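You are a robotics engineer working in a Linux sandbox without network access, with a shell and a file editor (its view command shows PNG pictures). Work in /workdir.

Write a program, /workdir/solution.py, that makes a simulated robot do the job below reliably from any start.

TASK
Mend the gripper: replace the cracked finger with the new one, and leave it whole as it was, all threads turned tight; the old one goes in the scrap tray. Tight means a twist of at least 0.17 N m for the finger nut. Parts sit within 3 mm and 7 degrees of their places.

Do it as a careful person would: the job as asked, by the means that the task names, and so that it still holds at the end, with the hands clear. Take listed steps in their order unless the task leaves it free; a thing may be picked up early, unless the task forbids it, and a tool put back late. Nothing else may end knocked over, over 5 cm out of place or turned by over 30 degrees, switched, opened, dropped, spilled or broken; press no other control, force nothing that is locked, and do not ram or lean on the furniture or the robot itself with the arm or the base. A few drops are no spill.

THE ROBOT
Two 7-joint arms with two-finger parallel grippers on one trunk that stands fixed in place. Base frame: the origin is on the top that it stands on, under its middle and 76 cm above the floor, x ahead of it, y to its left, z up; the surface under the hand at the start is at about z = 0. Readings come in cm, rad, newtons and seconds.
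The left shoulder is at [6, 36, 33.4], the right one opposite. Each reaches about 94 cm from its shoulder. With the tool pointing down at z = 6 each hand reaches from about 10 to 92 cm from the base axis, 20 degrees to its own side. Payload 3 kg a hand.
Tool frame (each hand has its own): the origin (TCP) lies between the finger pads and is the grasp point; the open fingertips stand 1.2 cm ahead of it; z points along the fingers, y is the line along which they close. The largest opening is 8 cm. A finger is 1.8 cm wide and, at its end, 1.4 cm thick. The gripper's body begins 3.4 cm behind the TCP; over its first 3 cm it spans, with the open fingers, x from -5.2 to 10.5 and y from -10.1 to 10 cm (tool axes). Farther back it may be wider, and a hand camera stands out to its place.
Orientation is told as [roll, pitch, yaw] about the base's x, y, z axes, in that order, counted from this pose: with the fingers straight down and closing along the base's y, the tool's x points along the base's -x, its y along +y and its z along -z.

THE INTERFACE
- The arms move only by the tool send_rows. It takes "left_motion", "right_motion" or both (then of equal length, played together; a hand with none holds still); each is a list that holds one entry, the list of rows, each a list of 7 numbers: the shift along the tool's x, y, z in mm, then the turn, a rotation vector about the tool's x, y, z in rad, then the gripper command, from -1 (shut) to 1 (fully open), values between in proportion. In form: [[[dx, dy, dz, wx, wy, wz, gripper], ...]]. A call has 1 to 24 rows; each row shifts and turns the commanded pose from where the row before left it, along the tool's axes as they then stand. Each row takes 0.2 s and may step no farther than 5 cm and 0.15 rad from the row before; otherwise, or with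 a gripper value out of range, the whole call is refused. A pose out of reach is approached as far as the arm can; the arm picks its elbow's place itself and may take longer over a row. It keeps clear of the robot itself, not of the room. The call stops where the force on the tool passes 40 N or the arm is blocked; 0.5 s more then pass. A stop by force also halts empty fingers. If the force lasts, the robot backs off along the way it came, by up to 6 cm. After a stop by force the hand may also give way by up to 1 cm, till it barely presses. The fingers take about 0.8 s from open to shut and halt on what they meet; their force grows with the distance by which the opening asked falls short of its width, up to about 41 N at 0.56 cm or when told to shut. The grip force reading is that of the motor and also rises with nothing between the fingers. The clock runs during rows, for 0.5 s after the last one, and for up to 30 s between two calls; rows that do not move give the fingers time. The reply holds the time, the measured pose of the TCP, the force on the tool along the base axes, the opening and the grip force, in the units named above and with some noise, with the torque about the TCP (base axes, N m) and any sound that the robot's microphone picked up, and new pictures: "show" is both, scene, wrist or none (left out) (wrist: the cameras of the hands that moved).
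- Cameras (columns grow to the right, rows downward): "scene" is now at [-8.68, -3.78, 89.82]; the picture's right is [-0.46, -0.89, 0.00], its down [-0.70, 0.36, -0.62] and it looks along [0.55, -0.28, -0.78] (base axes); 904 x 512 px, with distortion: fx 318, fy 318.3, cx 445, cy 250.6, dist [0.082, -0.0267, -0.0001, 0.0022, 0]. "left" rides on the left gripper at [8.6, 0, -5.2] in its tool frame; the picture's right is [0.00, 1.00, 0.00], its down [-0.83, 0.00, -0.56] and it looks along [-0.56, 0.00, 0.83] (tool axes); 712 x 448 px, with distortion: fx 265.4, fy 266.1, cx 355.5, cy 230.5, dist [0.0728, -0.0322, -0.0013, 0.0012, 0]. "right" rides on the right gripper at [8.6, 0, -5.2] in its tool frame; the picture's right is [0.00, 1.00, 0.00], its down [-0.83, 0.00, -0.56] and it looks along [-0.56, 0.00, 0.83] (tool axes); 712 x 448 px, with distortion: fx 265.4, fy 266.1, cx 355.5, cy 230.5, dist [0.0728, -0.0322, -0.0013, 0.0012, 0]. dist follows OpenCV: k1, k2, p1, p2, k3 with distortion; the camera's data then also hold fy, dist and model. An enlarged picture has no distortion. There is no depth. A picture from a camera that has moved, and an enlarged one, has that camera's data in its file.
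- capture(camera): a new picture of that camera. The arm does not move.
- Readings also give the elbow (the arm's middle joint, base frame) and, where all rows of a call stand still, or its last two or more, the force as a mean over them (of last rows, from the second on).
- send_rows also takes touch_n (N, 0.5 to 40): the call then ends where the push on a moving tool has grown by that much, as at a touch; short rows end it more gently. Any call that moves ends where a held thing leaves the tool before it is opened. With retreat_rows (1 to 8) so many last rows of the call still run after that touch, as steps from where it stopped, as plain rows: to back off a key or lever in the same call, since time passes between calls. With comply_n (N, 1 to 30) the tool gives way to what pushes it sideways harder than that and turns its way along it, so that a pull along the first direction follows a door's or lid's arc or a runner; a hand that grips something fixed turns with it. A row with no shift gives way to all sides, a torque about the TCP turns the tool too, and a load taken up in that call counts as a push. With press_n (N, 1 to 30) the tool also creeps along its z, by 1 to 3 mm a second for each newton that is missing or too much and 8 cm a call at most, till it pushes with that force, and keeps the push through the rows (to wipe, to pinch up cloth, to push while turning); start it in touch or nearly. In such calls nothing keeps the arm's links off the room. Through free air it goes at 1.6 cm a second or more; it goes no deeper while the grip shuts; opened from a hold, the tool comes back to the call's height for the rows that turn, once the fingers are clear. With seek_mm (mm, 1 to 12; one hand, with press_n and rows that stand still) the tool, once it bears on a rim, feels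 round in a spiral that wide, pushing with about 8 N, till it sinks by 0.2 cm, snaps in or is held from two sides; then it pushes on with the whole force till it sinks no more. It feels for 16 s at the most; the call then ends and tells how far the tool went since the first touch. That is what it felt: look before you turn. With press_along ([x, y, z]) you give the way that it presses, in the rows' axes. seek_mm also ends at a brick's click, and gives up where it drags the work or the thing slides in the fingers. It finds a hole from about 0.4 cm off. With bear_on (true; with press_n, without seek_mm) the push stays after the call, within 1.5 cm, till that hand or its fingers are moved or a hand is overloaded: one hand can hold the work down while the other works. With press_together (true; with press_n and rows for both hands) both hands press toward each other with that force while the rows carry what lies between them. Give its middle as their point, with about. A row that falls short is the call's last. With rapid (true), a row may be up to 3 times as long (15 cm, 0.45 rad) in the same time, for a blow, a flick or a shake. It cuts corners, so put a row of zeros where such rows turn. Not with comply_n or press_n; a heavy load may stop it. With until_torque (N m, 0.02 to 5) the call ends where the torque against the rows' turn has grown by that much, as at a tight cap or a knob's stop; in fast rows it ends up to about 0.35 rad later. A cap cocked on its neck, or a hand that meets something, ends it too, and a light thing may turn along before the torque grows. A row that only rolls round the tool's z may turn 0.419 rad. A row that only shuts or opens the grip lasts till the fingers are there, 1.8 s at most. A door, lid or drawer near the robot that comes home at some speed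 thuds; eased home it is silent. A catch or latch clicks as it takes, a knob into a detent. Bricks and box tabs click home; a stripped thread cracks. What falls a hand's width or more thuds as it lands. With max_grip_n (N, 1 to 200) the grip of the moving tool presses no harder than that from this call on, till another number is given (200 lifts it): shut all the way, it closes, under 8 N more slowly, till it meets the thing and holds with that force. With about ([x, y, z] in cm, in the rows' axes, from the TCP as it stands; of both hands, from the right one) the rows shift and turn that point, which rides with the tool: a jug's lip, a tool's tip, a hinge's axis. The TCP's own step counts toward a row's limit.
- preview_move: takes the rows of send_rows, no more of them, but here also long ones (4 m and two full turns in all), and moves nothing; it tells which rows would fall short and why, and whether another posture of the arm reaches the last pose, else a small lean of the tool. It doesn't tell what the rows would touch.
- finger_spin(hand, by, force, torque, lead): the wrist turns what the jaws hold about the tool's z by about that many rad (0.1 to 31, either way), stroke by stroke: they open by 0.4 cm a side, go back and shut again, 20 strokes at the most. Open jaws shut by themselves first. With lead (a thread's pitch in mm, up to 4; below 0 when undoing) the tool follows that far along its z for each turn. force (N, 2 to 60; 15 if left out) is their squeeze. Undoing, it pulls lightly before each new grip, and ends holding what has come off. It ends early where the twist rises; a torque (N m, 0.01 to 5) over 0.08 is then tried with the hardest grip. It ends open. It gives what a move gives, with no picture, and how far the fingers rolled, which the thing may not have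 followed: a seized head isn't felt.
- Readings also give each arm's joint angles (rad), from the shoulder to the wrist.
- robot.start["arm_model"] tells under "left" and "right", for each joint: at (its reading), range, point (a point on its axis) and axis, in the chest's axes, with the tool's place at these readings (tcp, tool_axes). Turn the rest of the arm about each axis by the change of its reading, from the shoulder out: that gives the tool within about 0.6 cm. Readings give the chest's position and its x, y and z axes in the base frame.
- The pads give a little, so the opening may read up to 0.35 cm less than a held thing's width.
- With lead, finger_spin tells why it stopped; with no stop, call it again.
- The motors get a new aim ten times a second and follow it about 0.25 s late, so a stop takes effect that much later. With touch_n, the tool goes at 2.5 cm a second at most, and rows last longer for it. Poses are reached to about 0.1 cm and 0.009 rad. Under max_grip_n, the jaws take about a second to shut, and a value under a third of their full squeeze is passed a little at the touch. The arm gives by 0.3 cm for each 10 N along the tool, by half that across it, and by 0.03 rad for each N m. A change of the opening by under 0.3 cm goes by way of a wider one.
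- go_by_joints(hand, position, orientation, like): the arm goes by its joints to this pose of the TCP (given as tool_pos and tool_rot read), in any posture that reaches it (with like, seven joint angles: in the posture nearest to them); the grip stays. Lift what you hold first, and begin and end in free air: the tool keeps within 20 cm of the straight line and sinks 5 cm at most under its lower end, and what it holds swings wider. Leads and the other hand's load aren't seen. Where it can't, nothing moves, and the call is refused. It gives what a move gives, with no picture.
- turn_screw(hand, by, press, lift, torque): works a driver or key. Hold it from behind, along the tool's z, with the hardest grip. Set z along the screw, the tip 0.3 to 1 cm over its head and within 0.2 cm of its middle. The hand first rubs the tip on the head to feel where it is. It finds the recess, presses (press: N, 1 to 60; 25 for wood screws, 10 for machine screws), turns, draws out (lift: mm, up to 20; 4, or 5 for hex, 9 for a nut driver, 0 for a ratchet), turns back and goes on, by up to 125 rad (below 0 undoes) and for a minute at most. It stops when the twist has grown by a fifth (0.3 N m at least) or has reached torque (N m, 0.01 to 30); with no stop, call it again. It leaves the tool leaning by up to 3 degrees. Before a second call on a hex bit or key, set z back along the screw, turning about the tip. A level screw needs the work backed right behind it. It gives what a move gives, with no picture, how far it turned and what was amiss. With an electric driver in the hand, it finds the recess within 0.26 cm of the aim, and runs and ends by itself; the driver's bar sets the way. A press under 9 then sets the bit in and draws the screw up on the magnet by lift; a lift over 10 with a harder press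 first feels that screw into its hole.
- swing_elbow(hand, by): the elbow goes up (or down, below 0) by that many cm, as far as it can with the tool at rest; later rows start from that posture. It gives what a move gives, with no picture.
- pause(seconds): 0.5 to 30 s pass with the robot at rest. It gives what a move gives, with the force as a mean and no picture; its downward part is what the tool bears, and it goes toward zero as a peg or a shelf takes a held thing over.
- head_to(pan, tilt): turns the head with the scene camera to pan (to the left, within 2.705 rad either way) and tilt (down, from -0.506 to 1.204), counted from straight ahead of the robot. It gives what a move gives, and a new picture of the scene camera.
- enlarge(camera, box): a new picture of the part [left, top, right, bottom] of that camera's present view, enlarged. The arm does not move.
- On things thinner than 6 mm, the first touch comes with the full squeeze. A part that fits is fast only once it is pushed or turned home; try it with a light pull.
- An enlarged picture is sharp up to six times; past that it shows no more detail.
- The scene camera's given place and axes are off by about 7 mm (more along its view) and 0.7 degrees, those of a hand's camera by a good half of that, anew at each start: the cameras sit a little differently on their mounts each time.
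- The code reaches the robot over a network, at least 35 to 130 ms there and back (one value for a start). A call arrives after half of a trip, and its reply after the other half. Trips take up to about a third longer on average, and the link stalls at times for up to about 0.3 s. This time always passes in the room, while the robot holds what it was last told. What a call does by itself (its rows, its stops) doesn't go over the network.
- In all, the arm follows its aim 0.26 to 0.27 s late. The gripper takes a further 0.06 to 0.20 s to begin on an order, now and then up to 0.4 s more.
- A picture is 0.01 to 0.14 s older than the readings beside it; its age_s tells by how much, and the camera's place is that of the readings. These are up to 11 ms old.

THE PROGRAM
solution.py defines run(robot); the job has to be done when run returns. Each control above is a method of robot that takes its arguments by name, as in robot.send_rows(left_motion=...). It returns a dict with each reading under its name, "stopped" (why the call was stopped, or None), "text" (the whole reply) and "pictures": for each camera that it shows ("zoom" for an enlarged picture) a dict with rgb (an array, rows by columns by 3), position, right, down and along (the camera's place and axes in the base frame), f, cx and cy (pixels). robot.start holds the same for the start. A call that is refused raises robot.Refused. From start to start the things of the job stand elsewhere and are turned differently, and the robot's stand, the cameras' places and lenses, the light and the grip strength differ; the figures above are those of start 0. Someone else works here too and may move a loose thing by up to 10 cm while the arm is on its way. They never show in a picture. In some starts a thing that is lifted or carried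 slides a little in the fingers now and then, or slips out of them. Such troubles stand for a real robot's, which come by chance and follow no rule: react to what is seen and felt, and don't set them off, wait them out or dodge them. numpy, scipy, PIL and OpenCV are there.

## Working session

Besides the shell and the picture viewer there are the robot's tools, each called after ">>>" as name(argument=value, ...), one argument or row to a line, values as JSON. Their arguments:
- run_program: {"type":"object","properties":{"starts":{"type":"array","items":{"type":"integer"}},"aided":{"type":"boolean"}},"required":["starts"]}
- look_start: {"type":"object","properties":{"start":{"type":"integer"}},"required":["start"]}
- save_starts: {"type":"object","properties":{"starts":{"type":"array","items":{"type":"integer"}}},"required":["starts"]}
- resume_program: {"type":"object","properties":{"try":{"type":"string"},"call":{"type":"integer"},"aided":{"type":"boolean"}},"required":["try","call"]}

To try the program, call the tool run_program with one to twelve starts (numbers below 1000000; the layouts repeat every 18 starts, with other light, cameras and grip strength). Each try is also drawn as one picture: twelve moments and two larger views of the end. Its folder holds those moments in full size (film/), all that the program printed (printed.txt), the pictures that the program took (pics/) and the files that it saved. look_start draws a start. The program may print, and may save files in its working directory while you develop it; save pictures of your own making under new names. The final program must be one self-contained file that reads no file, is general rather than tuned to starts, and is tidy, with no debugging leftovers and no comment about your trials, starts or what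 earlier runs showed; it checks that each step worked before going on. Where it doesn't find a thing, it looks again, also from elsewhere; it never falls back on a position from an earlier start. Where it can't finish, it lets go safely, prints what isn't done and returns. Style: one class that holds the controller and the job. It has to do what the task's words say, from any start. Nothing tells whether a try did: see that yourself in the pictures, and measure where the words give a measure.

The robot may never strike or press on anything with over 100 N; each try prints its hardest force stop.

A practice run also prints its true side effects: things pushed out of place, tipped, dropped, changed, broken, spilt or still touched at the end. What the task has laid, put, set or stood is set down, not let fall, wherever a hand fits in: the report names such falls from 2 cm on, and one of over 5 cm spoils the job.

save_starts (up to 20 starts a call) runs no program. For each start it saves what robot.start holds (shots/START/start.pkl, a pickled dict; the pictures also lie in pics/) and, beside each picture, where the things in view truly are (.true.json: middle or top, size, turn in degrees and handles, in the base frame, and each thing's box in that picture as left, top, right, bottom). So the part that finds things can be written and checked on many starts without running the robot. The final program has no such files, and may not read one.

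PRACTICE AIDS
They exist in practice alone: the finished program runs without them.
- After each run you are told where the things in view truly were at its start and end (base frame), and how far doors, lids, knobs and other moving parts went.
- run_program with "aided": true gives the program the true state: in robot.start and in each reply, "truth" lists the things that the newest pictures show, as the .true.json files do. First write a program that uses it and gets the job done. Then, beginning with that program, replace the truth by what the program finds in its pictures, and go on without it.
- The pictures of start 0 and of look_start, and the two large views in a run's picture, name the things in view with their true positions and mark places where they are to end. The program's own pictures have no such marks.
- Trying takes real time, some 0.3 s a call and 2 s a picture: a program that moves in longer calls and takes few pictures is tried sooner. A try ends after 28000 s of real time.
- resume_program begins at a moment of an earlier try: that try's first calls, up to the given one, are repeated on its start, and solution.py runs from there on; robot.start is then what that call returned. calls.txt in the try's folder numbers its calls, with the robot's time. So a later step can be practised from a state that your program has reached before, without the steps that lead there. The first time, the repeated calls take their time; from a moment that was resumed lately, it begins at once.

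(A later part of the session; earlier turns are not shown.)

```bash
cd /workdir && ls && ls dev && wc -l dev/sol.py && sed -n 1,420p dev/sol.py
```

```text
dev
pics
runs
shots
solution.py
start0
base.py
build.py
e1.py
e10.py
e11.py
e12.py
e13.py
e2.py
e3.py
e4.py
e5.py
e6.py
e7.py
e8.py
e9.py
geo.py
geo2.py
mech.py
mont.py
sol.py
t1.py
t2.py
vis.py
1284 dev/sol.py
"""Replaces the cracked finger of a parallel gripper that stands on a service board.

The right hand does the job and its camera does the looking. Every part is a few convex solids with a
colour: they are matched to pictures to find the part, and they are the obstacles that moves are planned
round. Lengths are in cm, angles in rad, and poses are 4 x 4 matrices in the base frame.
"""
from types import SimpleNamespace as Record

import cv2
import numpy as np
from numpy.linalg import inv, norm
from scipy.ndimage import gaussian_filter1d
from scipy.optimize import least_squares
from scipy.spatial import ConvexHull
from scipy.spatial.transform import Rotation
LOG = open("log.txt", "w")  #D
np.set_printoptions(precision=3, suppress=True, linewidth=200)  #D


# ---------------------------------------------------------------- geometry

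def frame(at=(0, 0, 0), yaw=0.0, pitch=0.0, roll=0.0):
    pose = np.eye(4)
    pose[:3, :3], pose[:3, 3] = Rotation.from_euler("ZYX", [yaw, pitch, roll]).as_matrix(), at
    return pose


def nudge(shift, turn):
    pose = np.eye(4)
    pose[:3, :3], pose[:3, 3] = cv2.Rodrigues(np.array(turn, float))[0], shift
    return pose


def turn_of(pose):
    return Rotation.from_matrix(pose[:3, :3]).as_rotvec()


def yaw_of(pose):
    return np.arctan2(pose[1, 0], pose[0, 0])


def apply(pose, points):
    return np.asarray(points, float) @ pose[:3, :3].T + pose[:3, 3]


def shifted(pose, shift):
    pose = pose.copy()
    pose[:3, 3] += shift
    return pose


def raised(pose, height):
    return shifted(pose, (0, 0, height))


def adjusted(pose, pivot, x):
    """The pose shifted by x[:3] and turned by x[3:6] about a pivot, both along the axes of that pivot."""
    return pivot @ nudge(x[:3], x[3:6]) @ inv(pivot) @ pose


def box(x0, x1, y0, y1, z0, z1):
    return np.array([[x, y, z] for x in (x0, x1) for y in (y0, y1) for z in (z0, z1)], float)


def lathe(*rings, sides=24):
    angles = np.arange(sides) * 2 * np.pi / sides
    return np.vstack([np.c_[r * np.cos(angles), r * np.sin(angles), np.full(sides, z)] for r, z in rings])


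def placed(pose, solids):
    return [(apply(pose, corners), colour) for corners, colour in solids]


def corners_of(solids):
    return np.vstack([corners for corners, _ in solids])


def planes_of(corners):
    return np.unique(ConvexHull(corners).equations.round(5), axis=0)


def skin(corners, gap):
    """Points about gap apart on the surface of the box round the corners."""
    low, high = corners.min(0), corners.max(0)
    axes = [np.linspace(a, b, int(np.ceil((b - a) / gap)) + 1) for a, b in zip(low, high)]
    points = np.stack(np.meshgrid(*axes), -1).reshape(-1, 3)
    return points[((points == low) | (points == high)).any(1)]


def ramp(x, low, high):
    return np.clip((x - low) / (high - low), 0, 1)


# ---------------------------------------------------------------- the hand and the parts

FINGERS_DOWN = np.diag([-1.0, 1.0, -1.0, 1.0])
PAD = box(-0.9, 0.9, 0, 1.4, -0.9, 1.27)
KNUCKLE = box(-1.05, 1.05, 0.4, 2.6, -3.4, -1.4)
HAND_BODY = np.vstack([skin(box(-2.5, 2.5, -10.2, 10.2, -10, -3.4), 1.0),
                       skin(box(-5.4, -2.5, -2.5, 2.5, -10, -4.6), 1.0),
                       skin(box(2.5, 10.6, -2.5, 2.5, -10, -4.4), 1.0),
                       lathe((5, -11), (7.5, -12.5), (10, -13), (10, -15), (9, -18), (9, -22), sides=40)])


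def grasps(at, yaws, leans, backs, width, opening):
    """Tool poses in a part's frame: the jaws shut on the point at, which lies back ahead of the TCP."""
    return [Record(pose=frame(at, yaw, lean) @ FINGERS_DOWN @ frame((0, 0, -back)), width=width,
                   opening=opening, cost=abs(lean) + 0.3 * k)
            for yaw in yaws for lean in leans for k, back in enumerate(backs)]


def finger(colour):
    """Origin under the plate, between its holes; x points away from the blade."""
    blade = np.array([[x, y, z] for x, z in ((-4.8, 0), (-3.3, 0), (-3.3, 0.8), (-4.8, 6.4), (-4.12, 6.4))
                      for y in (-1.19, 1.19)])
    leans = (0, 0.3, -0.3, 0.6, -0.6, 0.9, -0.9)
    return Record(
        colour=colour, middle=(-1.8, 0, 2.2), force=40, turns=[np.eye(4)], marks=[(-2.2, y, 0.8) for y in (-2.3, 2.3)],
        solids=[(box(-3.4, 1.47, -3.28, 3.28, 0, 0.8), colour), (blade, colour),
                (box(-5.1, -4.8, -1.1, 1.1, 3.2, 6.2), None)],
        rests=[(0, 0, -1), (-1, 0, -0.094), (0, 0.937, 0.35), (0, -0.937, 0.35), (0.708, 0, 0.706)],
        grasps=grasps((-4.45, 0, 5.2), (0, np.pi), leans, [0.5], 2.38, 3.8)
        + grasps((-4.48, 0, 5.0), (np.pi / 2, -np.pi / 2), leans, [0.5], 1.2, 2.8))


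OLD_FINGER, NEW_FINGER = finger("beige"), finger("blue")
BAR = Record(
    colour="red", middle=(0, 0, 0.6), force=30, marks=[(0, 0, 1.2)],
    solids=[(box(-0.87, 0.87, -3.28, 3.28, 0, 1.2), "red")],
    turns=[frame((0, 0, 0.6), yaw, pitch) @ frame((0, 0, -0.6)) for yaw in (0, np.pi) for pitch in (0, np.pi)],
    rests=[(0, 0, -1), (1, 0, 0), (0, 1, 0)],
    grasps=grasps((0, 0, 0.6), [0], (0.2, 0, 0.5, -0.5, 0.8, -0.8, 1.05), [1.05], 6.56, 8))
NUT = Record(
    colour="brass", middle=(0, 0, 1.8), force=25, marks=[(0, 0, 3.2)],
    solids=[(lathe((0.8, 0), (0.8, 1.9)), "brass"), (lathe((1.17, 1.9), (1.17, 2.98), (1.05, 3.2)), "brass")],
    turns=[frame(yaw=k * np.pi / 8) for k in range(16)],
    rests=[(0, 0, -1), (0.98, 0, -0.19), (1, 0, 0), (0, 0, 1)],
    grasps=grasps((0, 0, 2.55), [0], (0, 0.3, -0.3, -0.55, -0.8, -1.05, 0.55, 0.8), [0.45, 0.75], 2.3, 3.4))
TRAY = Record(
    colour="red", middle=(0, 0, 1.5), turns=[np.eye(4), frame(yaw=np.pi)], rests=[(0, 0, -1)],
    solids=[(np.vstack([box(-5, 5, -7.5, 7.5, 0, 0), box(-6, 6, -7.5, 7.5, 3, 3), box(-5, 5, -8.5, 8.5, 3, 3)]), "red")])
TRAY_FLOOR = 0.45
TRAY_WALLS = [box(-6, 6, -8.5, 8.5, 0, TRAY_FLOOR), box(-6, -5, -8.5, 8.5, 0, 3), box(5, 6, -8.5, 8.5, 0, 3),
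              box(-6, 6, -8.5, -7.5, 0, 3), box(-6, 6, 7.5, 8.5, 0, 3)]

# The gripper's frame lies on top of its carriages, with x toward the cracked finger.
GRIPPER_HEIGHT, BOARD_THICKNESS = 8.8, 0.9
HOUSING = [(box(-9.5, 9.5, -3.7, 3.7, -GRIPPER_HEIGHT, -0.1), None),
           (box(-7.8, 7.8, -5.1, 5.1, -GRIPPER_HEIGHT, -7.6), None)]
STUD_X, STUD_Y, STUD_TOP = 6.8, 2.3, 3.2
BAR_SEAT, NUT_SEAT = 0.8, 2.0
THREAD_LENGTH, THREAD_PITCH = 0.7, 0.1
TIGHT = 0.17
TIGHTENING_GRIP = 32  # N; the pads slip at about twice the twist asked for, which spares the thread
NUT_OPENING = 3.1


class GripperRepair:
    def __init__(self, robot):
        self.robot = robot
        self.now = robot.start
        self.aim = self.tool()
        self.opening = self.jaw_order = self.now["right_grip_width"]
        self.arm = self.now["arm_model"]["right"]
        self.chest = np.eye(4)
        self.chest[:3, :3], self.chest[:3, 3] = np.transpose(self.now["chest axes"]), self.now["chest position"]
        self.shoulder = apply(self.chest, self.arm["point"][0])
        self.lens = self.now["pictures"]["right"]
        self.mount = inv(self.aim) @ self.camera_pose(self.lens)
        self.mount_error = np.eye(4)
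        self.white = None
        self.gripper = self.board = self.held = None
        self.keep_out = []

        def part(name, kind, seat, state="mounted"):
            return Record(name=name, kind=kind, seat=seat, state=state, pose=None, hold=None, grasp=None)

        near, far = frame((STUD_X, 0, 0)), frame((-STUD_X, 0, 0), np.pi)
        self.old = part("cracked finger", OLD_FINGER, near)
        self.new = part("new finger", NEW_FINGER, near, "lost")
        self.bar = part("clamp bar", BAR, raised(near, BAR_SEAT))
        self.nuts, self.far_nuts = ([part("finger nut", NUT, side @ frame((0, y, NUT_SEAT))) for y in (-STUD_Y, STUD_Y)]
                                    for side in (near, far))
        self.tray = part("scrap tray", TRAY, None, "lost")
        self.parts = [self.old, self.new, self.bar, *self.nuts, *self.far_nuts, self.tray,
                      part("sound finger", NEW_FINGER, far), part("clamp bar", BAR, raised(far, BAR_SEAT))]
        self.truth = {}  #D

    def log(self, *words):  #D
        print(f"{self.now['t']:7.1f}", *words, file=LOG, flush=True)  #D
    def pp(self, pose):  #D
        return np.r_[pose[:3, 3], np.degrees(Rotation.from_matrix(pose[:3, :3]).as_euler("ZYX"))].round(2)  #D
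    def note_truth(self, reply):  #D
        now = {}  #D
        for x in reply.get("truth", []):  #D
            if "centre" in x and x["name"] in ("finger nut", "clamp bar", "cracked finger", "new finger", "gripper", "scrap tray", "gripper leaflet"):  #D
                now.setdefault(x["name"], []).append((*x["centre"], x["yaw"], x["tilt"]))  #D
        for name, items in now.items():  #D
            old = self.truth.setdefault(name, [])  #D
            for it in items:  #D
                if not any(norm(np.subtract(it[:3], o[:3])) < 0.35 and abs(it[4] - o[4]) < 3 for o in old):  #D
                    self.log("      TRUE", name, it); old.append(it)  #D
    def draw(self, view, solids, tag):  #D
        im = np.ascontiguousarray(view.rgb.astype(np.uint8)[:, :, ::-1])  #D
        for corners, colour in solids:  #D
            cv2.polylines(im, [cv2.convexHull((self.project(view, corners) * 16).astype(np.int32))], True, (0, 255, 0), 1, cv2.LINE_AA, 4)  #D
        cv2.imwrite(f"d{self.now['t']:07.1f}_{tag}.jpg", im)  #D
    # ------------------------------------------------------------ moving

    def tool(self, hand="right"):
        roll, pitch, yaw = self.now[hand + "_tool_rot"]
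        return frame(self.now[hand + "_tool_pos"], yaw, pitch, roll) @ FINGERS_DOWN

    def azimuth(self, at):
        return np.arctan2(at[1] - self.shoulder[1], at[0] - self.shoulder[0])

    def yaw_range(self, at):
        """The least and the greatest yaw that the wrist allows over a point, with some room to spare."""
        low, high = self.arm["range"][6]
        return self.azimuth(at) - high + 0.45, self.azimuth(at) - low - 0.35

    def angles(self, pose):
        """Yaw, pitch and roll of a tool pose, the yaw counted the way the wrist can turn."""
        yaw, pitch, roll = Rotation.from_matrix((pose @ FINGERS_DOWN)[:3, :3]).as_euler("ZYX")
        middle = np.mean(self.yaw_range(pose[:3, 3]))
        return np.array([middle + (yaw - middle + np.pi) % (2 * np.pi) - np.pi, pitch, roll])

    def posture(self, pose):
        """Joint angles that reach a pose with the elbow on top, and how far they stay from their limits."""
        azimuth = self.azimuth(pose[:3, 3])
        joints = np.array([azimuth, 0.3, 0, 2.0, 0, 0.9, azimuth - self.angles(pose)[0]])
        home = np.eye(4)
        home[:3, :3], home[:3, 3] = np.transpose(self.arm["tool_axes"]), self.arm["tcp"]
        for _ in range(25):
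            chain, lines = self.chest, []
            for point, axis, angle in zip(self.arm["point"], np.array(self.arm["axis"]), joints - self.arm["at"]):
                lines.append((apply(chain, point), chain[:3, :3] @ axis))
                chain = chain @ nudge(point, axis * angle) @ nudge(np.negative(point), (0, 0, 0))
            tool = chain @ home
            error = np.r_[(pose[:3, 3] - tool[:3, 3]) / 30, turn_of(pose @ inv(tool))]
            if norm(error) < 0.003:
                low, high = np.transpose(self.arm["range"])
                return joints, min((joints - low).min(), (high - joints).min(), joints[3] - 0.55)
            points, axes = np.transpose(lines, (1, 0, 2))
            jacobian = np.c_[np.cross(axes, tool[:3, 3] - points) / 30, axes].T
            jacobian[:, 2] = 0
            joints += np.clip(np.linalg.lstsq(jacobian, error, rcond=None)[0], -0.4, 0.4)
        return joints, -1.0

    def path(self, start, goal, step, turn):
        first, last = self.angles(start), self.angles(goal)
        shift = goal[:3, 3] - start[:3, 3]
        count = int(max(1, np.ceil(norm(shift) / step), np.ceil(abs(last - first).sum() / turn)))
        return [frame(start[:3, 3] + shift * k / count, *(first + (last - first) * k / count)) @ FINGERS_DOWN
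                for k in range(1, count + 1)]

    def send(self, steps, **options):
        """Plays steps (shift, turn) given in the tool's axes. False if a touch or twist that was asked for ended them."""
        for k in range(0, len(steps), 24):
            rows = [[*map(float, np.r_[shift * 10, turn].round(3)), round(self.jaw_order / 4 - 1, 3)]
                    for shift, turn in steps[k:k + 24]]
            self.now = self.robot.send_rows(right_motion=[rows], **options)
            extra = [l for l in self.now["text"].split("\n") if not l.startswith(("t:", "left", "right_", "chest", "head", "right joints", "stopped"))]  #D
            if extra or self.now["stopped"]: self.log("   ..", (self.now["stopped"] or "")[:110], extra, self.now["right_ft_force"])  #D
            for shift, turn in steps[k:k + 24]:
                self.aim = self.aim @ nudge(shift, turn)
            if self.now["stopped"]:
                self.aim = self.tool()
            if self.held and self.now["right_grip_width"] < self.held.grasp.width - 0.6:
                name, self.held.state, self.held.pose, self.held = self.held.name, "lost", self.tool() @ self.held.hold, None
                raise RuntimeError(f"the {name} slipped out of the hand")
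            if self.now["stopped"]:
                if "touch_n" in options or "until_torque" in options:
                    return False
                raise RuntimeError("the arm was stopped on its way")
        return True

    def move(self, *goals, step=4.0, still=0, **options):
        """Goes through the poses in straight lines."""
        steps, aim, rest = [], self.aim, (np.zeros(3), np.zeros(3))
        for goal in goals:
            if np.allclose(goal, aim, atol=0.004):
                continue
            steps += [rest] * bool(steps)
            for pose in self.path(aim, goal, step, 0.14):
                change = inv(aim) @ pose
                steps.append((change[:3, 3].round(2), turn_of(change).round(3)))
                aim = aim @ nudge(*steps[-1])
        return self.send(steps + [rest] * still or [rest], **options)

    def roll(self, angle, advance=0.0, rate=0.41, **options):
        """Turns about the tool's z (clockwise from above for angles over 0) and advances along it."""
        shares = np.linspace(0, 1, int(np.ceil(abs(angle) / rate)) + 2 * (angle == 0) + 1)
        shifts, turns = np.diff((shares * advance).round(2)), np.diff((shares * angle).round(3))
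        return self.send([(np.array([0, 0, s]), np.array([0, 0, t])) for s, t in zip(shifts, turns)], **options)

    def open_jaws(self, width):
        self.opening = self.jaw_order = width
        self.move(still=1)

    def shut_jaws(self, force):
        self.jaw_order = 0
        self.move(max_grip_n=force)
        self.opening = self.now["right_grip_width"]
        return self.opening

    def go_by_joints(self, pose):
        yaw, pitch, roll = self.angles(pose)
        self.now = self.robot.go_by_joints(hand="right", position=pose[:3, 3].tolist(),
                                           orientation=[float(roll), float(pitch), float(yaw)],
                                           like=self.posture(pose)[0].tolist())
        self.aim = self.tool()

    def travel(self, goal, opening=None):
        """Goes up, across and down to a pose, no higher than it takes to clear everything."""
        if abs(self.now["right_joint angles"][2]) > 0.9:
            self.log("   POSTURE", self.now["right_joint angles"])  #D
            self.move(self.above(self.aim, 0, room=7))
            self.go_by_joints(self.aim)
        if opening:
            self.opening = self.jaw_order = opening
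        walls, points, start = self.walls(aloft=True), self.hand_points(), self.aim
        height = max(start[2, 3], goal[2, 3])
        for pose in [start] + self.path(start, goal, 1.5, 0.12):
            while self.room(raised(pose, height - pose[2, 3]), points, walls) < 0.9:
                height += 0.5
        self.move(raised(start, height - start[2, 3]), raised(goal, height - goal[2, 3]), goal,
                  step=3 if self.held else 4, still=1)
        if norm(self.tool()[:3, 3] - goal[:3, 3]) > 1.5:
            raise RuntimeError("the arm did not reach its goal")

    def approach(self, goal, point=(0, 0, 0), tolerance=0.05):
        """Comes down to a pose in short steps that take out the arm's play at a point of the tool's frame."""
        bias = np.zeros(3)
        for k, height in enumerate((1.0, 0.6, 0.3, 0, 0, 0)):
            if not self.move(shifted(raised(goal, height), bias), step=0.5, still=1, touch_n=4):
                return False
            error = apply(raised(goal, height), point) - apply(self.tool(), point)
            if k >= 3 and norm(error[:2]) < tolerance:
                break
            bias += 0.7 * error
        self.log("   approach", k, error.round(2), "q3", self.now["right_joint angles"][2])  #D
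        return True

    # ------------------------------------------------------------ keeping clear

    def level(self):
        """Height of the board's top."""
        return self.gripper[2, 3] - GRIPPER_HEIGHT

    def studs(self, side):
        """The stretch of the two studs of one side that no part covers."""
        found = []
        for y in (-STUD_Y, STUD_Y):
            on = [p.kind for p in self.parts if p.state == "mounted" and p.seat[0, 3] * side > 0 and p.seat[1, 3] * y > -1]
            if not any(kind is NUT for kind in on):
                low = (0, BAR_SEAT, NUT_SEAT)[len(on)]
                stud = lathe((0.29, low), (0.29, STUD_TOP - 0.1), (0.21, STUD_TOP), sides=12)
                found.append((stud + (side * STUD_X, y, 0), "steel"))
        return found

    def solids(self, without=()):
        """Everything whose place is known, apart from what the hand holds."""
        if self.gripper is None:
            return []
        found = placed(self.gripper, HOUSING + self.studs(1))
        for part in self.parts:
            if part.state in ("mounted", "loose") and not any(part is other for other in without):
                found += placed(part.pose, part.kind.solids)
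        return found

    def walls(self, without=(), aloft=False):
        """The obstacles as bounding planes, each drawn down to the table. Aloft, all low things count as one slab."""
        shapes = [corners for corners, _ in self.solids([self.tray, *without])] + self.keep_out
        if self.tray.state == "loose":
            shapes += [apply(self.tray.pose, wall) for wall in TRAY_WALLS]
        if self.gripper is not None:
            shapes.append(box(-200, 200, -200, 200, -1, self.level() + (6.8 if aloft else 0)))
        shapes = [np.vstack([corners, corners * (1, 1, 0) - (0, 0, 20)]) for corners in shapes]
        return [(corners.min(0) - 2, corners.max(0) + 2, planes_of(corners)) for corners in shapes]

    @staticmethod
    def jaws(opening):
        return [((shape + (0, opening / 2, 0)) * (1, side, 1), None) for shape in (PAD, KNUCKLE) for side in (1, -1)]

    def hand_points(self, opening=None):
        """Points on the hand and its load, each with the extra room it needs."""
        jaws = np.vstack([skin(corners, 0.5) for corners, _ in self.jaws(opening or self.opening)])
        if self.held and not opening:
            jaws = np.vstack([jaws] + [apply(self.held.hold, skin(c, 0.6)) for c, _ in self.held.kind.solids])
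        return np.vstack([jaws, HAND_BODY]), np.r_[np.zeros(len(jaws)), np.full(len(HAND_BODY), 0.4)]

    @staticmethod
    def room(pose, points, walls):
        """How far the points stay from the walls, up to 2 cm."""
        places, least = apply(pose, points[0]), 2.0
        for low, high, planes in walls:
            near = ((places > low) & (places < high)).all(1)
            if near.any():
                least = min(least, ((places[near] @ planes[:, :3].T + planes[:, 3]).max(1) - points[1][near]).min())
        return least

    def above(self, pose, height, room=1.0, opening=None):
        """The pose raised by that height at least, and till the hand is that far over everything."""
        walls, points = self.walls(aloft=True), self.hand_points(opening)
        while self.room(raised(pose, height - room + 1), points, walls) < 1:
            height += 0.5
        return raised(pose, height)

    def strain(self, pose, opening, walls):
        """What speaks against putting the hand at a pose from above: 0 for nothing, infinite where it cannot go."""
        lean = np.arccos(np.clip(-pose[2, 2], -1, 1))
        if lean > 1.15:
            return np.inf
        points = self.hand_points(opening)
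        if self.room(pose, points, walls) < 0.08:
            return np.inf
        spare = min(self.posture(pose)[1], self.posture(raised(pose, 6))[1])
        if spare < 0.1:
            return np.inf
```

```bash
cd /workdir && sed -n 420,860p dev/sol.py
```

```text
            return np.inf
        body = self.room(pose, (HAND_BODY, np.zeros(len(HAND_BODY))), walls)
        return lean + 1.5 * max(0, 0.5 - spare) + 0.5 * max(0, 1.6 - body)

    # ------------------------------------------------------------ pictures

    @staticmethod
    def camera_pose(picture):
        pose = np.eye(4)
        left, _, right = np.linalg.svd(np.transpose([picture["right"], picture["down"], picture["along"]]))
        pose[:3, :3], pose[:3, 3] = left @ right, picture["position"]
        return pose

    def picture(self, points=None, margin=10):
        """An enlarged picture of the points, or the hand camera's whole view."""
        self.move(still=2)
        size = np.array(self.lens["rgb"].shape[1::-1])
        low, high = np.zeros(2), size
        if points is not None:
            seen = apply(inv(self.tool() @ self.mount @ self.mount_error), points)
            rays = np.clip(seen[:, :2] / np.maximum(seen[:, 2:], 1), -1.3, 1.3)
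            square, (k1, k2) = (rays ** 2).sum(1, keepdims=True), self.lens["dist"][:2]
            pixels = rays * (1 + k1 * square + k2 * square ** 2) * self.lens["f"] + (self.lens["cx"], self.lens["cy"])
            low = np.clip(pixels.min(0) - margin, 0, size - 40)
            high = np.clip(pixels.max(0) + margin, low + 40, size)
        reply = self.robot.enlarge(camera="right", box=[int(v) for v in (*low, *high)])
        self.note_truth(reply)  #D
        return self.view_of(reply["pictures"]["zoom"])

    def view_of(self, picture):
        """A picture with its camera, the solids of the jaws, and how well each pixel fits each part's colour."""
        rgb = np.asarray(picture["rgb"], np.float32)
        soft = cv2.GaussianBlur(rgb, (0, 0), 1.0) + 10
        red, blue = np.log(soft[..., 0] / soft[..., 1]), np.log(soft[..., 2] / soft[..., 1])
        if self.white is None:
            grey = (abs(red) < 0.15) & (abs(blue) < 0.15) & (soft[..., 1] > 80)
            self.white = np.median(red[grey]), np.median(blue[grey])
        red, blue = red - self.white[0], blue - self.white[1]
        colours = {"blue": ramp(blue - red, 0.3, 0.55), "red": ramp(red, 0.55, 0.8),
                   "brass": ramp(-blue, 0.15, 0.33) * ramp(red / np.maximum(-blue, 0.1), 0.46, 0.36),
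                   "beige": ramp(red - blue, 0.06, 0.12) * ramp(red - blue, 0.5, 0.35),
                   "grey": ramp(np.hypot(red, blue), 0.2, 0.1)}
        nominal = self.camera_pose(picture)
        tool = nominal @ inv(self.mount)
        return Record(rgb=rgb, colours=colours, f=picture["f"], centre=np.array([picture["cx"], picture["cy"]]),
                      nominal=nominal, camera=nominal @ self.mount_error, tool=tool,
                      jaws=placed(tool, self.jaws(self.opening)))

    @staticmethod
    def project(view, points):
        seen = (points - view.camera[:3, 3]) @ view.camera[:3, :3]
        return seen[..., :2] / np.maximum(seen[..., 2:], 0.5) * view.f + view.centre

    @staticmethod
    def rays(view, pixels):
        """Directions through the pixels, scaled to a depth of one."""
        return np.c_[(pixels - view.centre) / view.f, np.ones(len(pixels))] @ view.camera[:3, :3].T

    def sample(self, view, image, points):
        pixels = self.project(view, points).astype(np.float32)
        return cv2.remap(image.astype(np.float32), pixels[..., 0], pixels[..., 1], cv2.INTER_LINEAR)

    @staticmethod
    def meets(origin, rays, planes, depth):
        """Which rays enter a solid before that depth."""
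        slope = rays @ planes[:, :3].T
        reach = -(planes[:, :3] @ origin + planes[:, 3] + 0.01) / np.where(slope == 0, 1e-9, slope)
        enter, leave = np.where(slope < 0, reach, 0).max(1), np.where(slope >= 0, reach, np.inf).min(1)
        return (enter < leave) & (enter < depth)

    def edges(self, view, pixels, normals, colour, reach):
        """Seeks, along each normal, the edge where the colour ends. Gives its place and whether there is one."""
        offsets = np.arange(-reach - 4, reach + 4.01, 0.5)
        lines = (pixels[:, None] + offsets[:, None] * normals[:, None]).astype(np.float32)

        def along(image):
            return cv2.remap(image.astype(np.float32), lines[..., 0], lines[..., 1], cv2.INTER_LINEAR,
                             borderMode=cv2.BORDER_REPLICATE)

        rgb = along(view.rgb)
        slope = norm(gaussian_filter1d(rgb, 2.0, axis=1, order=1), axis=2)
        if colour == "steel":
            ends = 0.6 + 0.4 * (rgb[:, :-16].sum(2) < rgb[:, 16:].sum(2))
        else:
            fits = along(view.colours[colour])
            ends = np.clip(fits[:, :-16] - fits[:, 16:], 0, 1)
        before, here, after = slope[:, 7:-9], slope[:, 8:-8], slope[:, 9:-7]
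        peak = (here >= before) & (here > after)
        best = (np.sqrt(here) * ends * peak * (1 - 0.5 * (offsets[8:-8] / reach) ** 2)).argmax(1)
        at = np.arange(len(pixels)), best
        offset = offsets[best + 8] + 0.25 * (before - after)[at] / np.minimum((before - 2 * here + after)[at], -1e-6)
        return pixels + normals * offset[:, None], (ends[at] > 0.4) & peak[at] & (here[at] > 2)

    def outline(self, view, solids, others, reach):
        """Pairs points on the visible outline of the solids with edges in the picture."""
        everything = solids + others + view.jaws
        planes = [planes_of(corners) for corners, _ in everything]
        eye, size, rows, first = view.camera[:3, 3], np.array(view.rgb.shape[1::-1]), [np.zeros((0, 9))], 0
        for k, (corners, colour) in enumerate(solids):
            first += len(corners)
            if colour is None:
                continue
            flat = self.project(view, corners)
            start = cv2.convexHull(flat.astype(np.float32), returnPoints=False)[:, 0]
            end = np.roll(start, -1)
            lengths = norm(flat[end] - flat[start], axis=1)
            marks = np.r_[0, np.cumsum(lengths)]
            way = np.arange(2.5, min(marks[-1], 5000), 5)
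            side = np.searchsorted(marks, way) - 1
            i, j, share = start[side], end[side], (way - marks[side]) / lengths[side]
            points = corners[i] + (corners[j] - corners[i]) * share[:, None]
            pixels, depth = self.project(view, points), (points - eye) @ view.camera[:3, 2]
            normals = (flat[j] - flat[i])[:, ::-1] * (1, -1) / lengths[side, None]
            normals *= np.sign(((pixels - flat.mean(0)) * normals).sum(1))[:, None]
            free = (pixels > 3).all(1) & (pixels < size - 4).all(1)
            outside, inside = self.rays(view, pixels + 3 * normals), self.rays(view, pixels - 3 * normals)
            for m, (_, other) in enumerate(everything):
                if m != k and free.any():
                    free &= ~self.meets(eye, outside, planes[m], np.inf if other == colour else depth - 0.3)
                    free &= ~self.meets(eye, inside, planes[m], depth - 0.3)
            if free.any():
                found, valid = self.edges(view, pixels[free], normals[free], colour, reach)
                base = first - len(corners)
                rows.append(np.c_[i[free] + base, j[free] + base, share[free], found, normals[free], valid,
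                                  np.full(len(valid), k)])
        rows = np.vstack(rows)
        return Record(i=rows[:, 0].astype(int), j=rows[:, 1].astype(int), share=rows[:, 2:3], found=rows[:, 3:5],
                      normals=rows[:, 5:7], valid=rows[:, 7] > 0, solid=rows[:, 8].astype(int))

    def misfit(self, view, solids, pairs):
        corners = corners_of(solids)
        points = corners[pairs.i] + (corners[pairs.j] - corners[pairs.i]) * pairs.share
        return ((self.project(view, points) - pairs.found) * pairs.normals).sum(1)

    def solve(self, views, pairs, model, x, spread, scale):
        def residuals(x):
            errors = np.concatenate([self.misfit(v, model(x, v), p)[p.valid] for v, p in zip(views, pairs)])
            return np.r_[np.sign(errors) * scale * np.sqrt(np.log1p((errors / scale) ** 2)), x / spread]

        return least_squares(residuals, x, x_scale=np.minimum(spread, 1), max_nfev=12).x

    def fit(self, views, model, spread, others=(), reaches=(25, 12, 6, 4), x=None):
        """The parameters, expected within their spread of zero, that lay model(x, view) on the pictures' edges."""
        spread = np.array(spread, float)
        x = np.zeros(len(spread)) if x is None else x
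        for reach in reaches:
            pairs = [self.outline(view, model(x, view), list(others), reach) for view in views]
            x = self.solve(views, pairs, model, x, spread, max(0.7, reach / 6))
        return x

    def support(self, views, solids, others):
        """The share of the solids' visible outline that the pictures bear out."""
        good = total = 0
        for view in views:
            pairs = self.outline(view, solids, others, 5)
            slack = max(2.0, 0.05 * view.f / norm(corners_of(solids).mean(0) - view.camera[:3, 3]))
            good += (pairs.valid & (abs(self.misfit(view, solids, pairs)) < slack)).sum()
            total += len(pairs.valid)
        return good / max(total, 25)

    def paint(self, view, solids, shape, colour=None):
        """Where the solids show that colour, or without one where they show at all."""
        mask = np.zeros(shape, np.uint8)
        depths = [(corners - view.camera[:3, 3]) @ view.camera[:3, 2] for corners, _ in solids]
        for k in np.argsort([-depth.mean() for depth in depths]):
            if depths[k].min() > 0.5:
                hull = cv2.convexHull((self.project(view, solids[k][0]) * 16).astype(np.int32))
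                cv2.fillConvexPoly(mask, hull, int(colour is None or solids[k][1] == colour), shift=4)
        return mask > 0

    def cutout(self, view, part, middle, radius):
        """A small copy of the picture round a point: where it has the part's colour, and where the part could show."""
        colour, eye = part.kind.colour, view.camera[:3, 3]
        scale = 48 / (radius * view.f / ((middle - eye) @ view.camera[:3, 2]))
        offset = 48 - self.project(view, middle) * scale
        cut = Record(camera=view.camera, f=view.f * scale, centre=view.centre * scale + offset)
        shrink = np.c_[np.eye(2) * scale, offset]
        cut.seen = cv2.warpAffine(view.colours[colour], shrink, (96, 96)) > 0.5
        hiding = [(corners, other) for corners, other in self.solids([part]) + view.jaws
                  if other == colour or (corners[:, 2].max() > middle[2] + 1
                                         and norm(corners.mean(0) - eye) < norm(middle - eye))]
        cut.open = ((cv2.warpAffine(np.ones(view.rgb.shape[:2], np.uint8), shrink, (96, 96)) > 0)
                    & (cv2.dilate(self.paint(cut, hiding, (96, 96)).astype(np.uint8), np.ones((3, 3))) == 0))
        cut.seen &= cut.open
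        return cut

    def likeness(self, cut, part, pose):
        """How well the part at that pose covers what shows of its colour (0 to 1), and its drawn shape."""
        drawn = self.paint(cut, placed(pose, part.kind.solids), (96, 96), part.kind.colour)
        shown = drawn & cut.open
        return (shown & cut.seen).sum() / max((shown | cut.seen).sum(), 0.5 * drawn.sum(), 1), shown

    # ------------------------------------------------------------ finding things

    @staticmethod
    def resting(kind, rest, at, yaw):
        """The pose of a part that lies with the direction rest downward, its middle over the point at."""
        down = np.array(rest) / norm(rest)
        axis = np.cross(down, (0, 0, -1)) if abs(down[2]) < 0.999 else np.array([0, 1.0, 0])
        pose = frame(yaw=yaw) @ nudge((0, 0, 0), axis / norm(axis) * np.arccos(-down[2]))
        middle, bottom = apply(pose, kind.middle), apply(pose, corners_of(kind.solids))[:, 2].min()
        return shifted(pose, (at[0] - middle[0], at[1] - middle[1], at[2] - bottom))

    def sightings(self, view, part, level):
        """Poses of a loose part that explain patches of its colour, as (likeness, pose), best first."""
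        kind, eye, found = part.kind, view.camera[:3, 3], []
        size = norm(corners_of(kind.solids) - kind.middle, axis=1).max()
        known = self.paint(view, [s for s in self.solids([part]) if s[1] == kind.colour] + view.jaws, view.rgb.shape[:2])
        mask = (view.colours[kind.colour] > 0.5) & (cv2.dilate(known.astype(np.uint8), np.ones((7, 7))) == 0)
        mask = cv2.morphologyEx(mask.astype(np.uint8), cv2.MORPH_OPEN, np.ones((3, 3)))
        _, _, stats, centres = cv2.connectedComponentsWithStats(mask)
        for area, ray in zip(stats[1:, cv2.CC_STAT_AREA], self.rays(view, centres[1:])):
            depth = (level + 1.2 - eye[2]) / min(ray[2], -0.1)
            if not 0.25 < area * (depth / view.f / size) ** 2 < 4:
                continue
            middle = eye + ray * depth
            cut = self.cutout(view, part, middle, 1.5 * size)
            if cut.seen.sum() < 30:
                continue
            target = self.rays(cut, np.argwhere(cut.seen).mean(0)[None, ::-1])[0]

            def centred(rest, yaw):
                pose = self.resting(kind, rest, (middle[0], middle[1], level), yaw)
                for _ in range(2):
                    shown = self.likeness(cut, part, pose)[1]
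                    if shown.any():
                        drawn = self.rays(cut, np.argwhere(shown).mean(0)[None, ::-1])[0]
                        pose = shifted(pose, (target / target[2] - drawn / drawn[2]) * (middle[2] - eye[2]))
                return self.likeness(cut, part, pose)[0], pose, yaw

            for rest in kind.rests:
                best = max((centred(rest, yaw) for yaw in np.arange(24) * np.pi / 12), key=lambda c: c[0])
                best = max((centred(rest, best[2] + turn) for turn in np.linspace(-0.16, 0.16, 9)), key=lambda c: c[0])
                found.append(best[:2])
        return sorted(found, key=lambda c: -c[0])

    def refine(self, views, part, pose, freedom=0.02):
        """Fits a loose part to the edges in the pictures; freedom is how far its height and tilt may give."""
        pivot, others = frame(apply(pose, part.kind.middle)), self.solids([part])
        x = self.fit(views, lambda x, _: placed(adjusted(pose, pivot, x), part.kind.solids),
                     [1, 1, freedom, freedom / 8, freedom / 8, 0.3], others)
        pose = adjusted(pose, pivot, x)
        support = self.support(views, placed(pose, part.kind.solids), others)
        self.log("   refine", part.name, self.pp(pose), "moved", x.round(2), "support", round(support, 2))  #D
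        self.draw(views[-1], placed(pose, part.kind.solids), "refine")  #D
        return pose, support

    def looking(self, target, yaw, lean, distance, across=(0, 0)):
        """The tool pose that shows a point from that distance, off the picture's middle by across."""
        pose = frame(yaw=yaw, pitch=lean) @ FINGERS_DOWN
        camera, ray = pose @ self.mount, np.r_[across, 1]
        return shifted(pose, target - camera[:3, 3] - camera[:3, :3] @ ray / norm(ray) * distance)

    def look_down(self, x, y, height):
        """Holds the camera high over a point, or as near to it as the arm reaches, looking straight down."""
        target = np.array([x, y, 0.0])
        for _ in range(12):
            pose = self.looking(target, self.azimuth(target), np.arcsin(-self.mount[0, 2]), height)
            if self.posture(pose)[1] > 0.15:
                break
            target[:2] += 0.06 * (self.shoulder - target)[:2]
        self.travel(self.above(pose, 0))

    def close_views(self, part, pose):
        """Two pictures of a loose part from different sides."""
        target, views, walls = apply(pose, part.kind.middle), [], self.walls(aloft=True)
        blocks = [planes_of(corners) for corners, _ in self.solids([part, self.tray])]
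        corners, points, yaw = apply(pose, corners_of(part.kind.solids)), self.hand_points(), self.angles(self.aim)[0]
        options = []
        for heading in np.linspace(*self.yaw_range(target), 12):
            for lean, distance in ((0.15, 20), (0.3, 26), (0.5, 24), (0, 30)):
                tool = self.looking(target, heading, lean, distance, (0, -0.1))
                eye = (tool @ self.mount)[:3, 3]
                if self.room(tool, points, walls) > 1 and self.posture(tool)[1] > 0.15:
                    hidden = np.any([self.meets(eye, corners - eye, planes, 0.97) for planes in blocks], 0).mean()
                    options.append((4 * hidden + distance / 20 + lean + 0.1 * abs(heading - yaw), eye - target, tool))
        for _ in range(2):
            if options:
                _, sight, tool = min(options, key=lambda o: o[0])
                options = [o for o in options if norm(o[1] / norm(o[1]) - sight / norm(sight)) > 0.45]
                self.travel(tool)
                views.append(self.picture(corners, 30))
        return views

    def search(self, part):
        """Looks for a loose part from above, first where it was last, then all over the board and round it."""
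        spots = [(self.gripper @ frame((x, y, 0)))[:2, 3] for x, y in ((8, -4), (22, -6), (-16, -4), (0, -16), (10, 10))]
        if part.pose is not None:
            spots.insert(0, part.pose[:2, 3])
        part.state = "lost"
        for x, y in spots:
            self.look_down(x, y, 42)
            view = self.picture(box(x - 26, x + 26, y - 26, y + 26, 0, 0))
            seen = self.sightings(view, part, self.level())
            self.log("  search", part.name, [(round(s, 2), self.pp(p)) for s, p in seen[:3]])  #D
            for likeness, pose in seen[:1]:
                if likeness > 0.45 and self.confirm(part, pose):
                    return
        raise RuntimeError(f"the {part.name} is nowhere to be seen")

    def confirm(self, part, pose):
        """Takes a close look at what seems to be the part."""
        views = self.close_views(part, pose)
        guesses = [guess for view in views for likeness, guess in self.sightings(view, part, self.level())[:2]
                   if likeness > 0.45]
        fits = [self.refine(views, part, guess, 0.3 if len(views) > 1 else 0.02) for guess in guesses]
        pose, support = max(fits, key=lambda f: f[1], default=(None, 0))
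        if support > 0.5:
            part.pose, part.state = pose, "loose"
        return support > 0.5

    def place_gripper(self, pose):
        for part in self.parts:
            if part.state == "mounted":
                part.pose = pose @ (part.seat if part.pose is None else inv(self.gripper) @ part.pose)
        self.gripper = pose

    def spot_gripper(self, view):
        """The level pose at which the colours of the mounted parts fit a picture from above best."""
        cell, eye = 0.4, view.camera[:3, 3]
        grid = np.stack(np.meshgrid(*[np.arange(-100, 101) * cell] * 2, [0]), -1)[:, :, 0] + eye * (1, 1, 0)
        height = BOARD_THICKNESS + GRIPPER_HEIGHT if self.gripper is None else self.gripper[2, 3]
        marks = {}
        for part in self.parts:
            for mark in apply(part.seat, part.kind.marks) if part.state == "mounted" else ():
                colour = part.kind.colour
                image = 1 - view.colours["blue"] if colour == "beige" else view.colours[colour]
                layer = cv2.blur(self.sample(view, image, grid + (0, 0, height + mark[2])), (3, 3))
                marks.setdefault(colour, []).append((mark * (1, 1, 0), layer))
        best = (0, None)
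        for yaw in np.arange(120) * np.pi / 60:
            score = np.prod([np.mean([np.roll(layer, -(apply(frame(yaw=yaw), mark)[1::-1] / cell).round().astype(int), (0, 1))
                                      for mark, layer in group], 0) for group in marks.values()], 0)
            score = cv2.GaussianBlur(score, (0, 0), 1)
            if score.max() > best[0]:
                best = score.max(), frame(grid[np.unravel_index(score.argmax(), score.shape)] + (0, 0, height), yaw)
        self.log("  spot_gripper", round(best[0], 2), best[1] is not None and self.pp(best[1]))  #D
        return best[1] if best[0] > 0.12 else None

    def assembly(self, pose):
        """The mounted parts on a gripper at that pose. The cracked finger stands out too little to be fitted."""
        return [(corners, None if part is self.old else colour) for part in self.parts if part.state == "mounted"
                for corners, colour in placed(pose @ part.seat, part.kind.solids)]

    def find_gripper(self):
        """Looks over the right arm's side of the table, from several places if need be. Gives the wide picture."""
        for out, aside in ((47, 8), (45, 28), (42, -10), (30, 10), (60, 14)):
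            self.look_down(self.shoulder[0] + out, self.shoulder[1] + aside, 52)
            wide = self.picture()
            guess = self.spot_gripper(wide)
            if guess is None:
                continue
            view = self.picture(corners_of(self.assembly(guess)), 20)
            x = self.fit([view], lambda x, _: self.assembly(guess @ frame(x[:3], x[3])), [2, 2, 0.3, 0.2])
            pose = guess @ frame(x[:3], x[3])
            support = self.support([view], self.assembly(pose), [])
            self.log("  gripper", self.pp(pose), round(support, 2)); self.draw(view, self.assembly(pose), "gripper")  #D
            if support > 0.4:
                self.place_gripper(pose)
                return wide
        raise RuntimeError("the gripper is nowhere to be seen")

    def find_board(self, view):
        """Outlines the even grey patch round the gripper, and keeps the hand away from what stands behind it."""
        cell = 0.5
        grid = apply(self.gripper, np.stack(np.meshgrid(*[np.arange(-90, 91) * cell] * 2, [-GRIPPER_HEIGHT]), -1)[:, :, 0])
        grey, light = self.sample(view, view.colours["grey"], grid) > 0.5, self.sample(view, view.rgb[..., 1], grid)
        distance = norm(grid[..., :2] - self.gripper[:2, 3], axis=2)
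        ring = grey & (distance > 8) & (distance < 14)
        even = grey & (light > 0.72 * np.median(light[ring]))
        _, labels = cv2.connectedComponents(cv2.morphologyEx(even.astype(np.uint8), cv2.MORPH_OPEN, np.ones((5, 5))))
        patch = labels == np.bincount(labels[ring & (labels > 0)]).argmax()
        self.board = cv2.boxPoints(cv2.minAreaRect(grid[patch][:, :2].astype(np.float32)))
        side = -np.sign(apply(inv(self.gripper), (0, 0, 0))[1]) * -1
        rim = (apply(inv(self.gripper), np.c_[self.board, np.zeros(4)])[:, 1] * side).max()
        stand = np.vstack([box(-45, 45, rim + 1.5, rim + 50, 0, 0), box(-45, 45, rim + 8.5, rim + 50, 27, 27)])
        self.keep_out = [apply(raised(self.gripper, -GRIPPER_HEIGHT), stand * (1, side, 1))]
        self.log("  board", apply(inv(self.gripper), np.c_[self.board, np.zeros(4)])[:, :2].round(1).tolist(), side)  #D

    def calibrate(self):
        """Measures how the camera sits on the hand, from views of the gripper that differ in every way."""
        start, middle, views, pairs = self.gripper, apply(self.gripper, (0, 0, 3)), [], []
        for turn, lean, distance, across in ((-1.8, 0.55, 30, (0.55, -0.1)), (-1.8, 0.25, 28, (-0.55, -0.3)),
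                                             (-0.3, 0, 22, (0, -0.25)), (1.3, 0, 23, (0.3, -0.35)),
                                             (1.3, 0.7, 30, (-0.3, -0.1)), (2.3, 0.15, 22, (0, -0.25))):
            pose = self.above(self.looking(middle, np.mean(self.yaw_range(middle)) + turn, lean, distance, across), 0, 2)
            if self.posture(pose)[1] < 0.1:
                continue
            self.travel(pose)
            view = self.picture(corners_of(self.assembly(start)), 18)
            x = self.fit([view], lambda x, _: self.assembly(start @ nudge(x[:3], x[3:])), [1, 1, 1, 0.02, 0.02, 0.05],
                         reaches=(50, 30, 15, 8))
            views.append(view)
            pairs.append(self.outline(view, self.assembly(start @ nudge(x[:3], x[3:])), [], 6))
        mounted = [part for part in self.parts if part.state == "mounted"]

        def poses(x):
            gripper = start @ frame(x[6:9], x[9])
            return [gripper @ part.seat @ nudge((a, b, 0), (0, 0, c)) for part, (a, b, c) in zip(mounted, x[10:].reshape(-1, 3))]

        def model(x, view):
            back = view.camera @ inv(view.nominal @ nudge(x[:3], x[3:6]))
            return [(corners, None if part is self.old else colour) for part, pose in zip(mounted, poses(x))
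                    for corners, colour in placed(back @ pose, part.kind.solids)]

        spread = np.r_[[0.5] * 3, [0.02] * 3, 3, 3, 3, 0.3, np.ravel([self.play(part)[[0, 1, 3]] for part in mounted])]
        x = self.solve(views, pairs, model, np.zeros(len(spread)), spread, 3)
        x = self.fit(views, model, spread, reaches=(6, 4), x=x)
        self.mount_error, self.gripper = nudge(x[:3], x[3:6]), start @ frame(x[6:9], x[9])
        for part, pose in zip(mounted, poses(x)):
            part.pose = pose
        for view in views:
            view.camera = view.nominal @ self.mount_error
        support = self.support(views, model(x, views[0]), [])
        self.log("calibrated", len(views), x[:6].round(4), self.pp(self.gripper), round(support, 2), x[10:].round(2))  #D
        if len(views) < 4 or support < 0.45:
            self.mount_error = np.eye(4)
            raise RuntimeError("the pictures of the gripper do not agree")

    @staticmethod
    def play(part):
        """How far a mounted part may sit off its seat: along x, y and z, and turned."""
        return np.array([0.004, 0.004, 0.02, 1e-4] if part.kind is NUT else [0.03, 0.03, 0.02, 0.01])

    def inspect(self, side=1, fresh=None):
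        """Measures one side of the gripper from three directions. Tells whether the part fresh is where expected."""
        middle = apply(self.gripper, (side * STUD_X, 0, 0))
        yaws = np.mean(self.yaw_range(middle)) + np.array([-2.1, 0, 2.1])
        if self.angles(self.aim)[0] > yaws[1]:
            yaws = yaws[::-1]
        self.travel(frame(middle + (0, 0, 11.5), yaws[0]) @ FINGERS_DOWN, 8)
        views = []
        for yaw in yaws:
            self.roll(self.angles(self.aim)[0] - yaw)
            views.append(self.picture(apply(self.gripper, box(3.2, 8.6, -3.6, 3.6, 0, 5.9) * (side, 1, 1)), 6))
        shown = [p for p in self.parts if p.state == "mounted" and p.seat[0, 3] * side > 0]
        pivot, studs = self.gripper @ frame((side * STUD_X, 0, 0)), placed(self.gripper, self.studs(side))

        def poses(x):
            change = pivot @ frame(x[:3], x[3]) @ inv(pivot)
            return change, [change @ self.gripper @ raised(part.seat, (inv(self.gripper) @ part.pose)[2, 3] - part.seat[2, 3])
```

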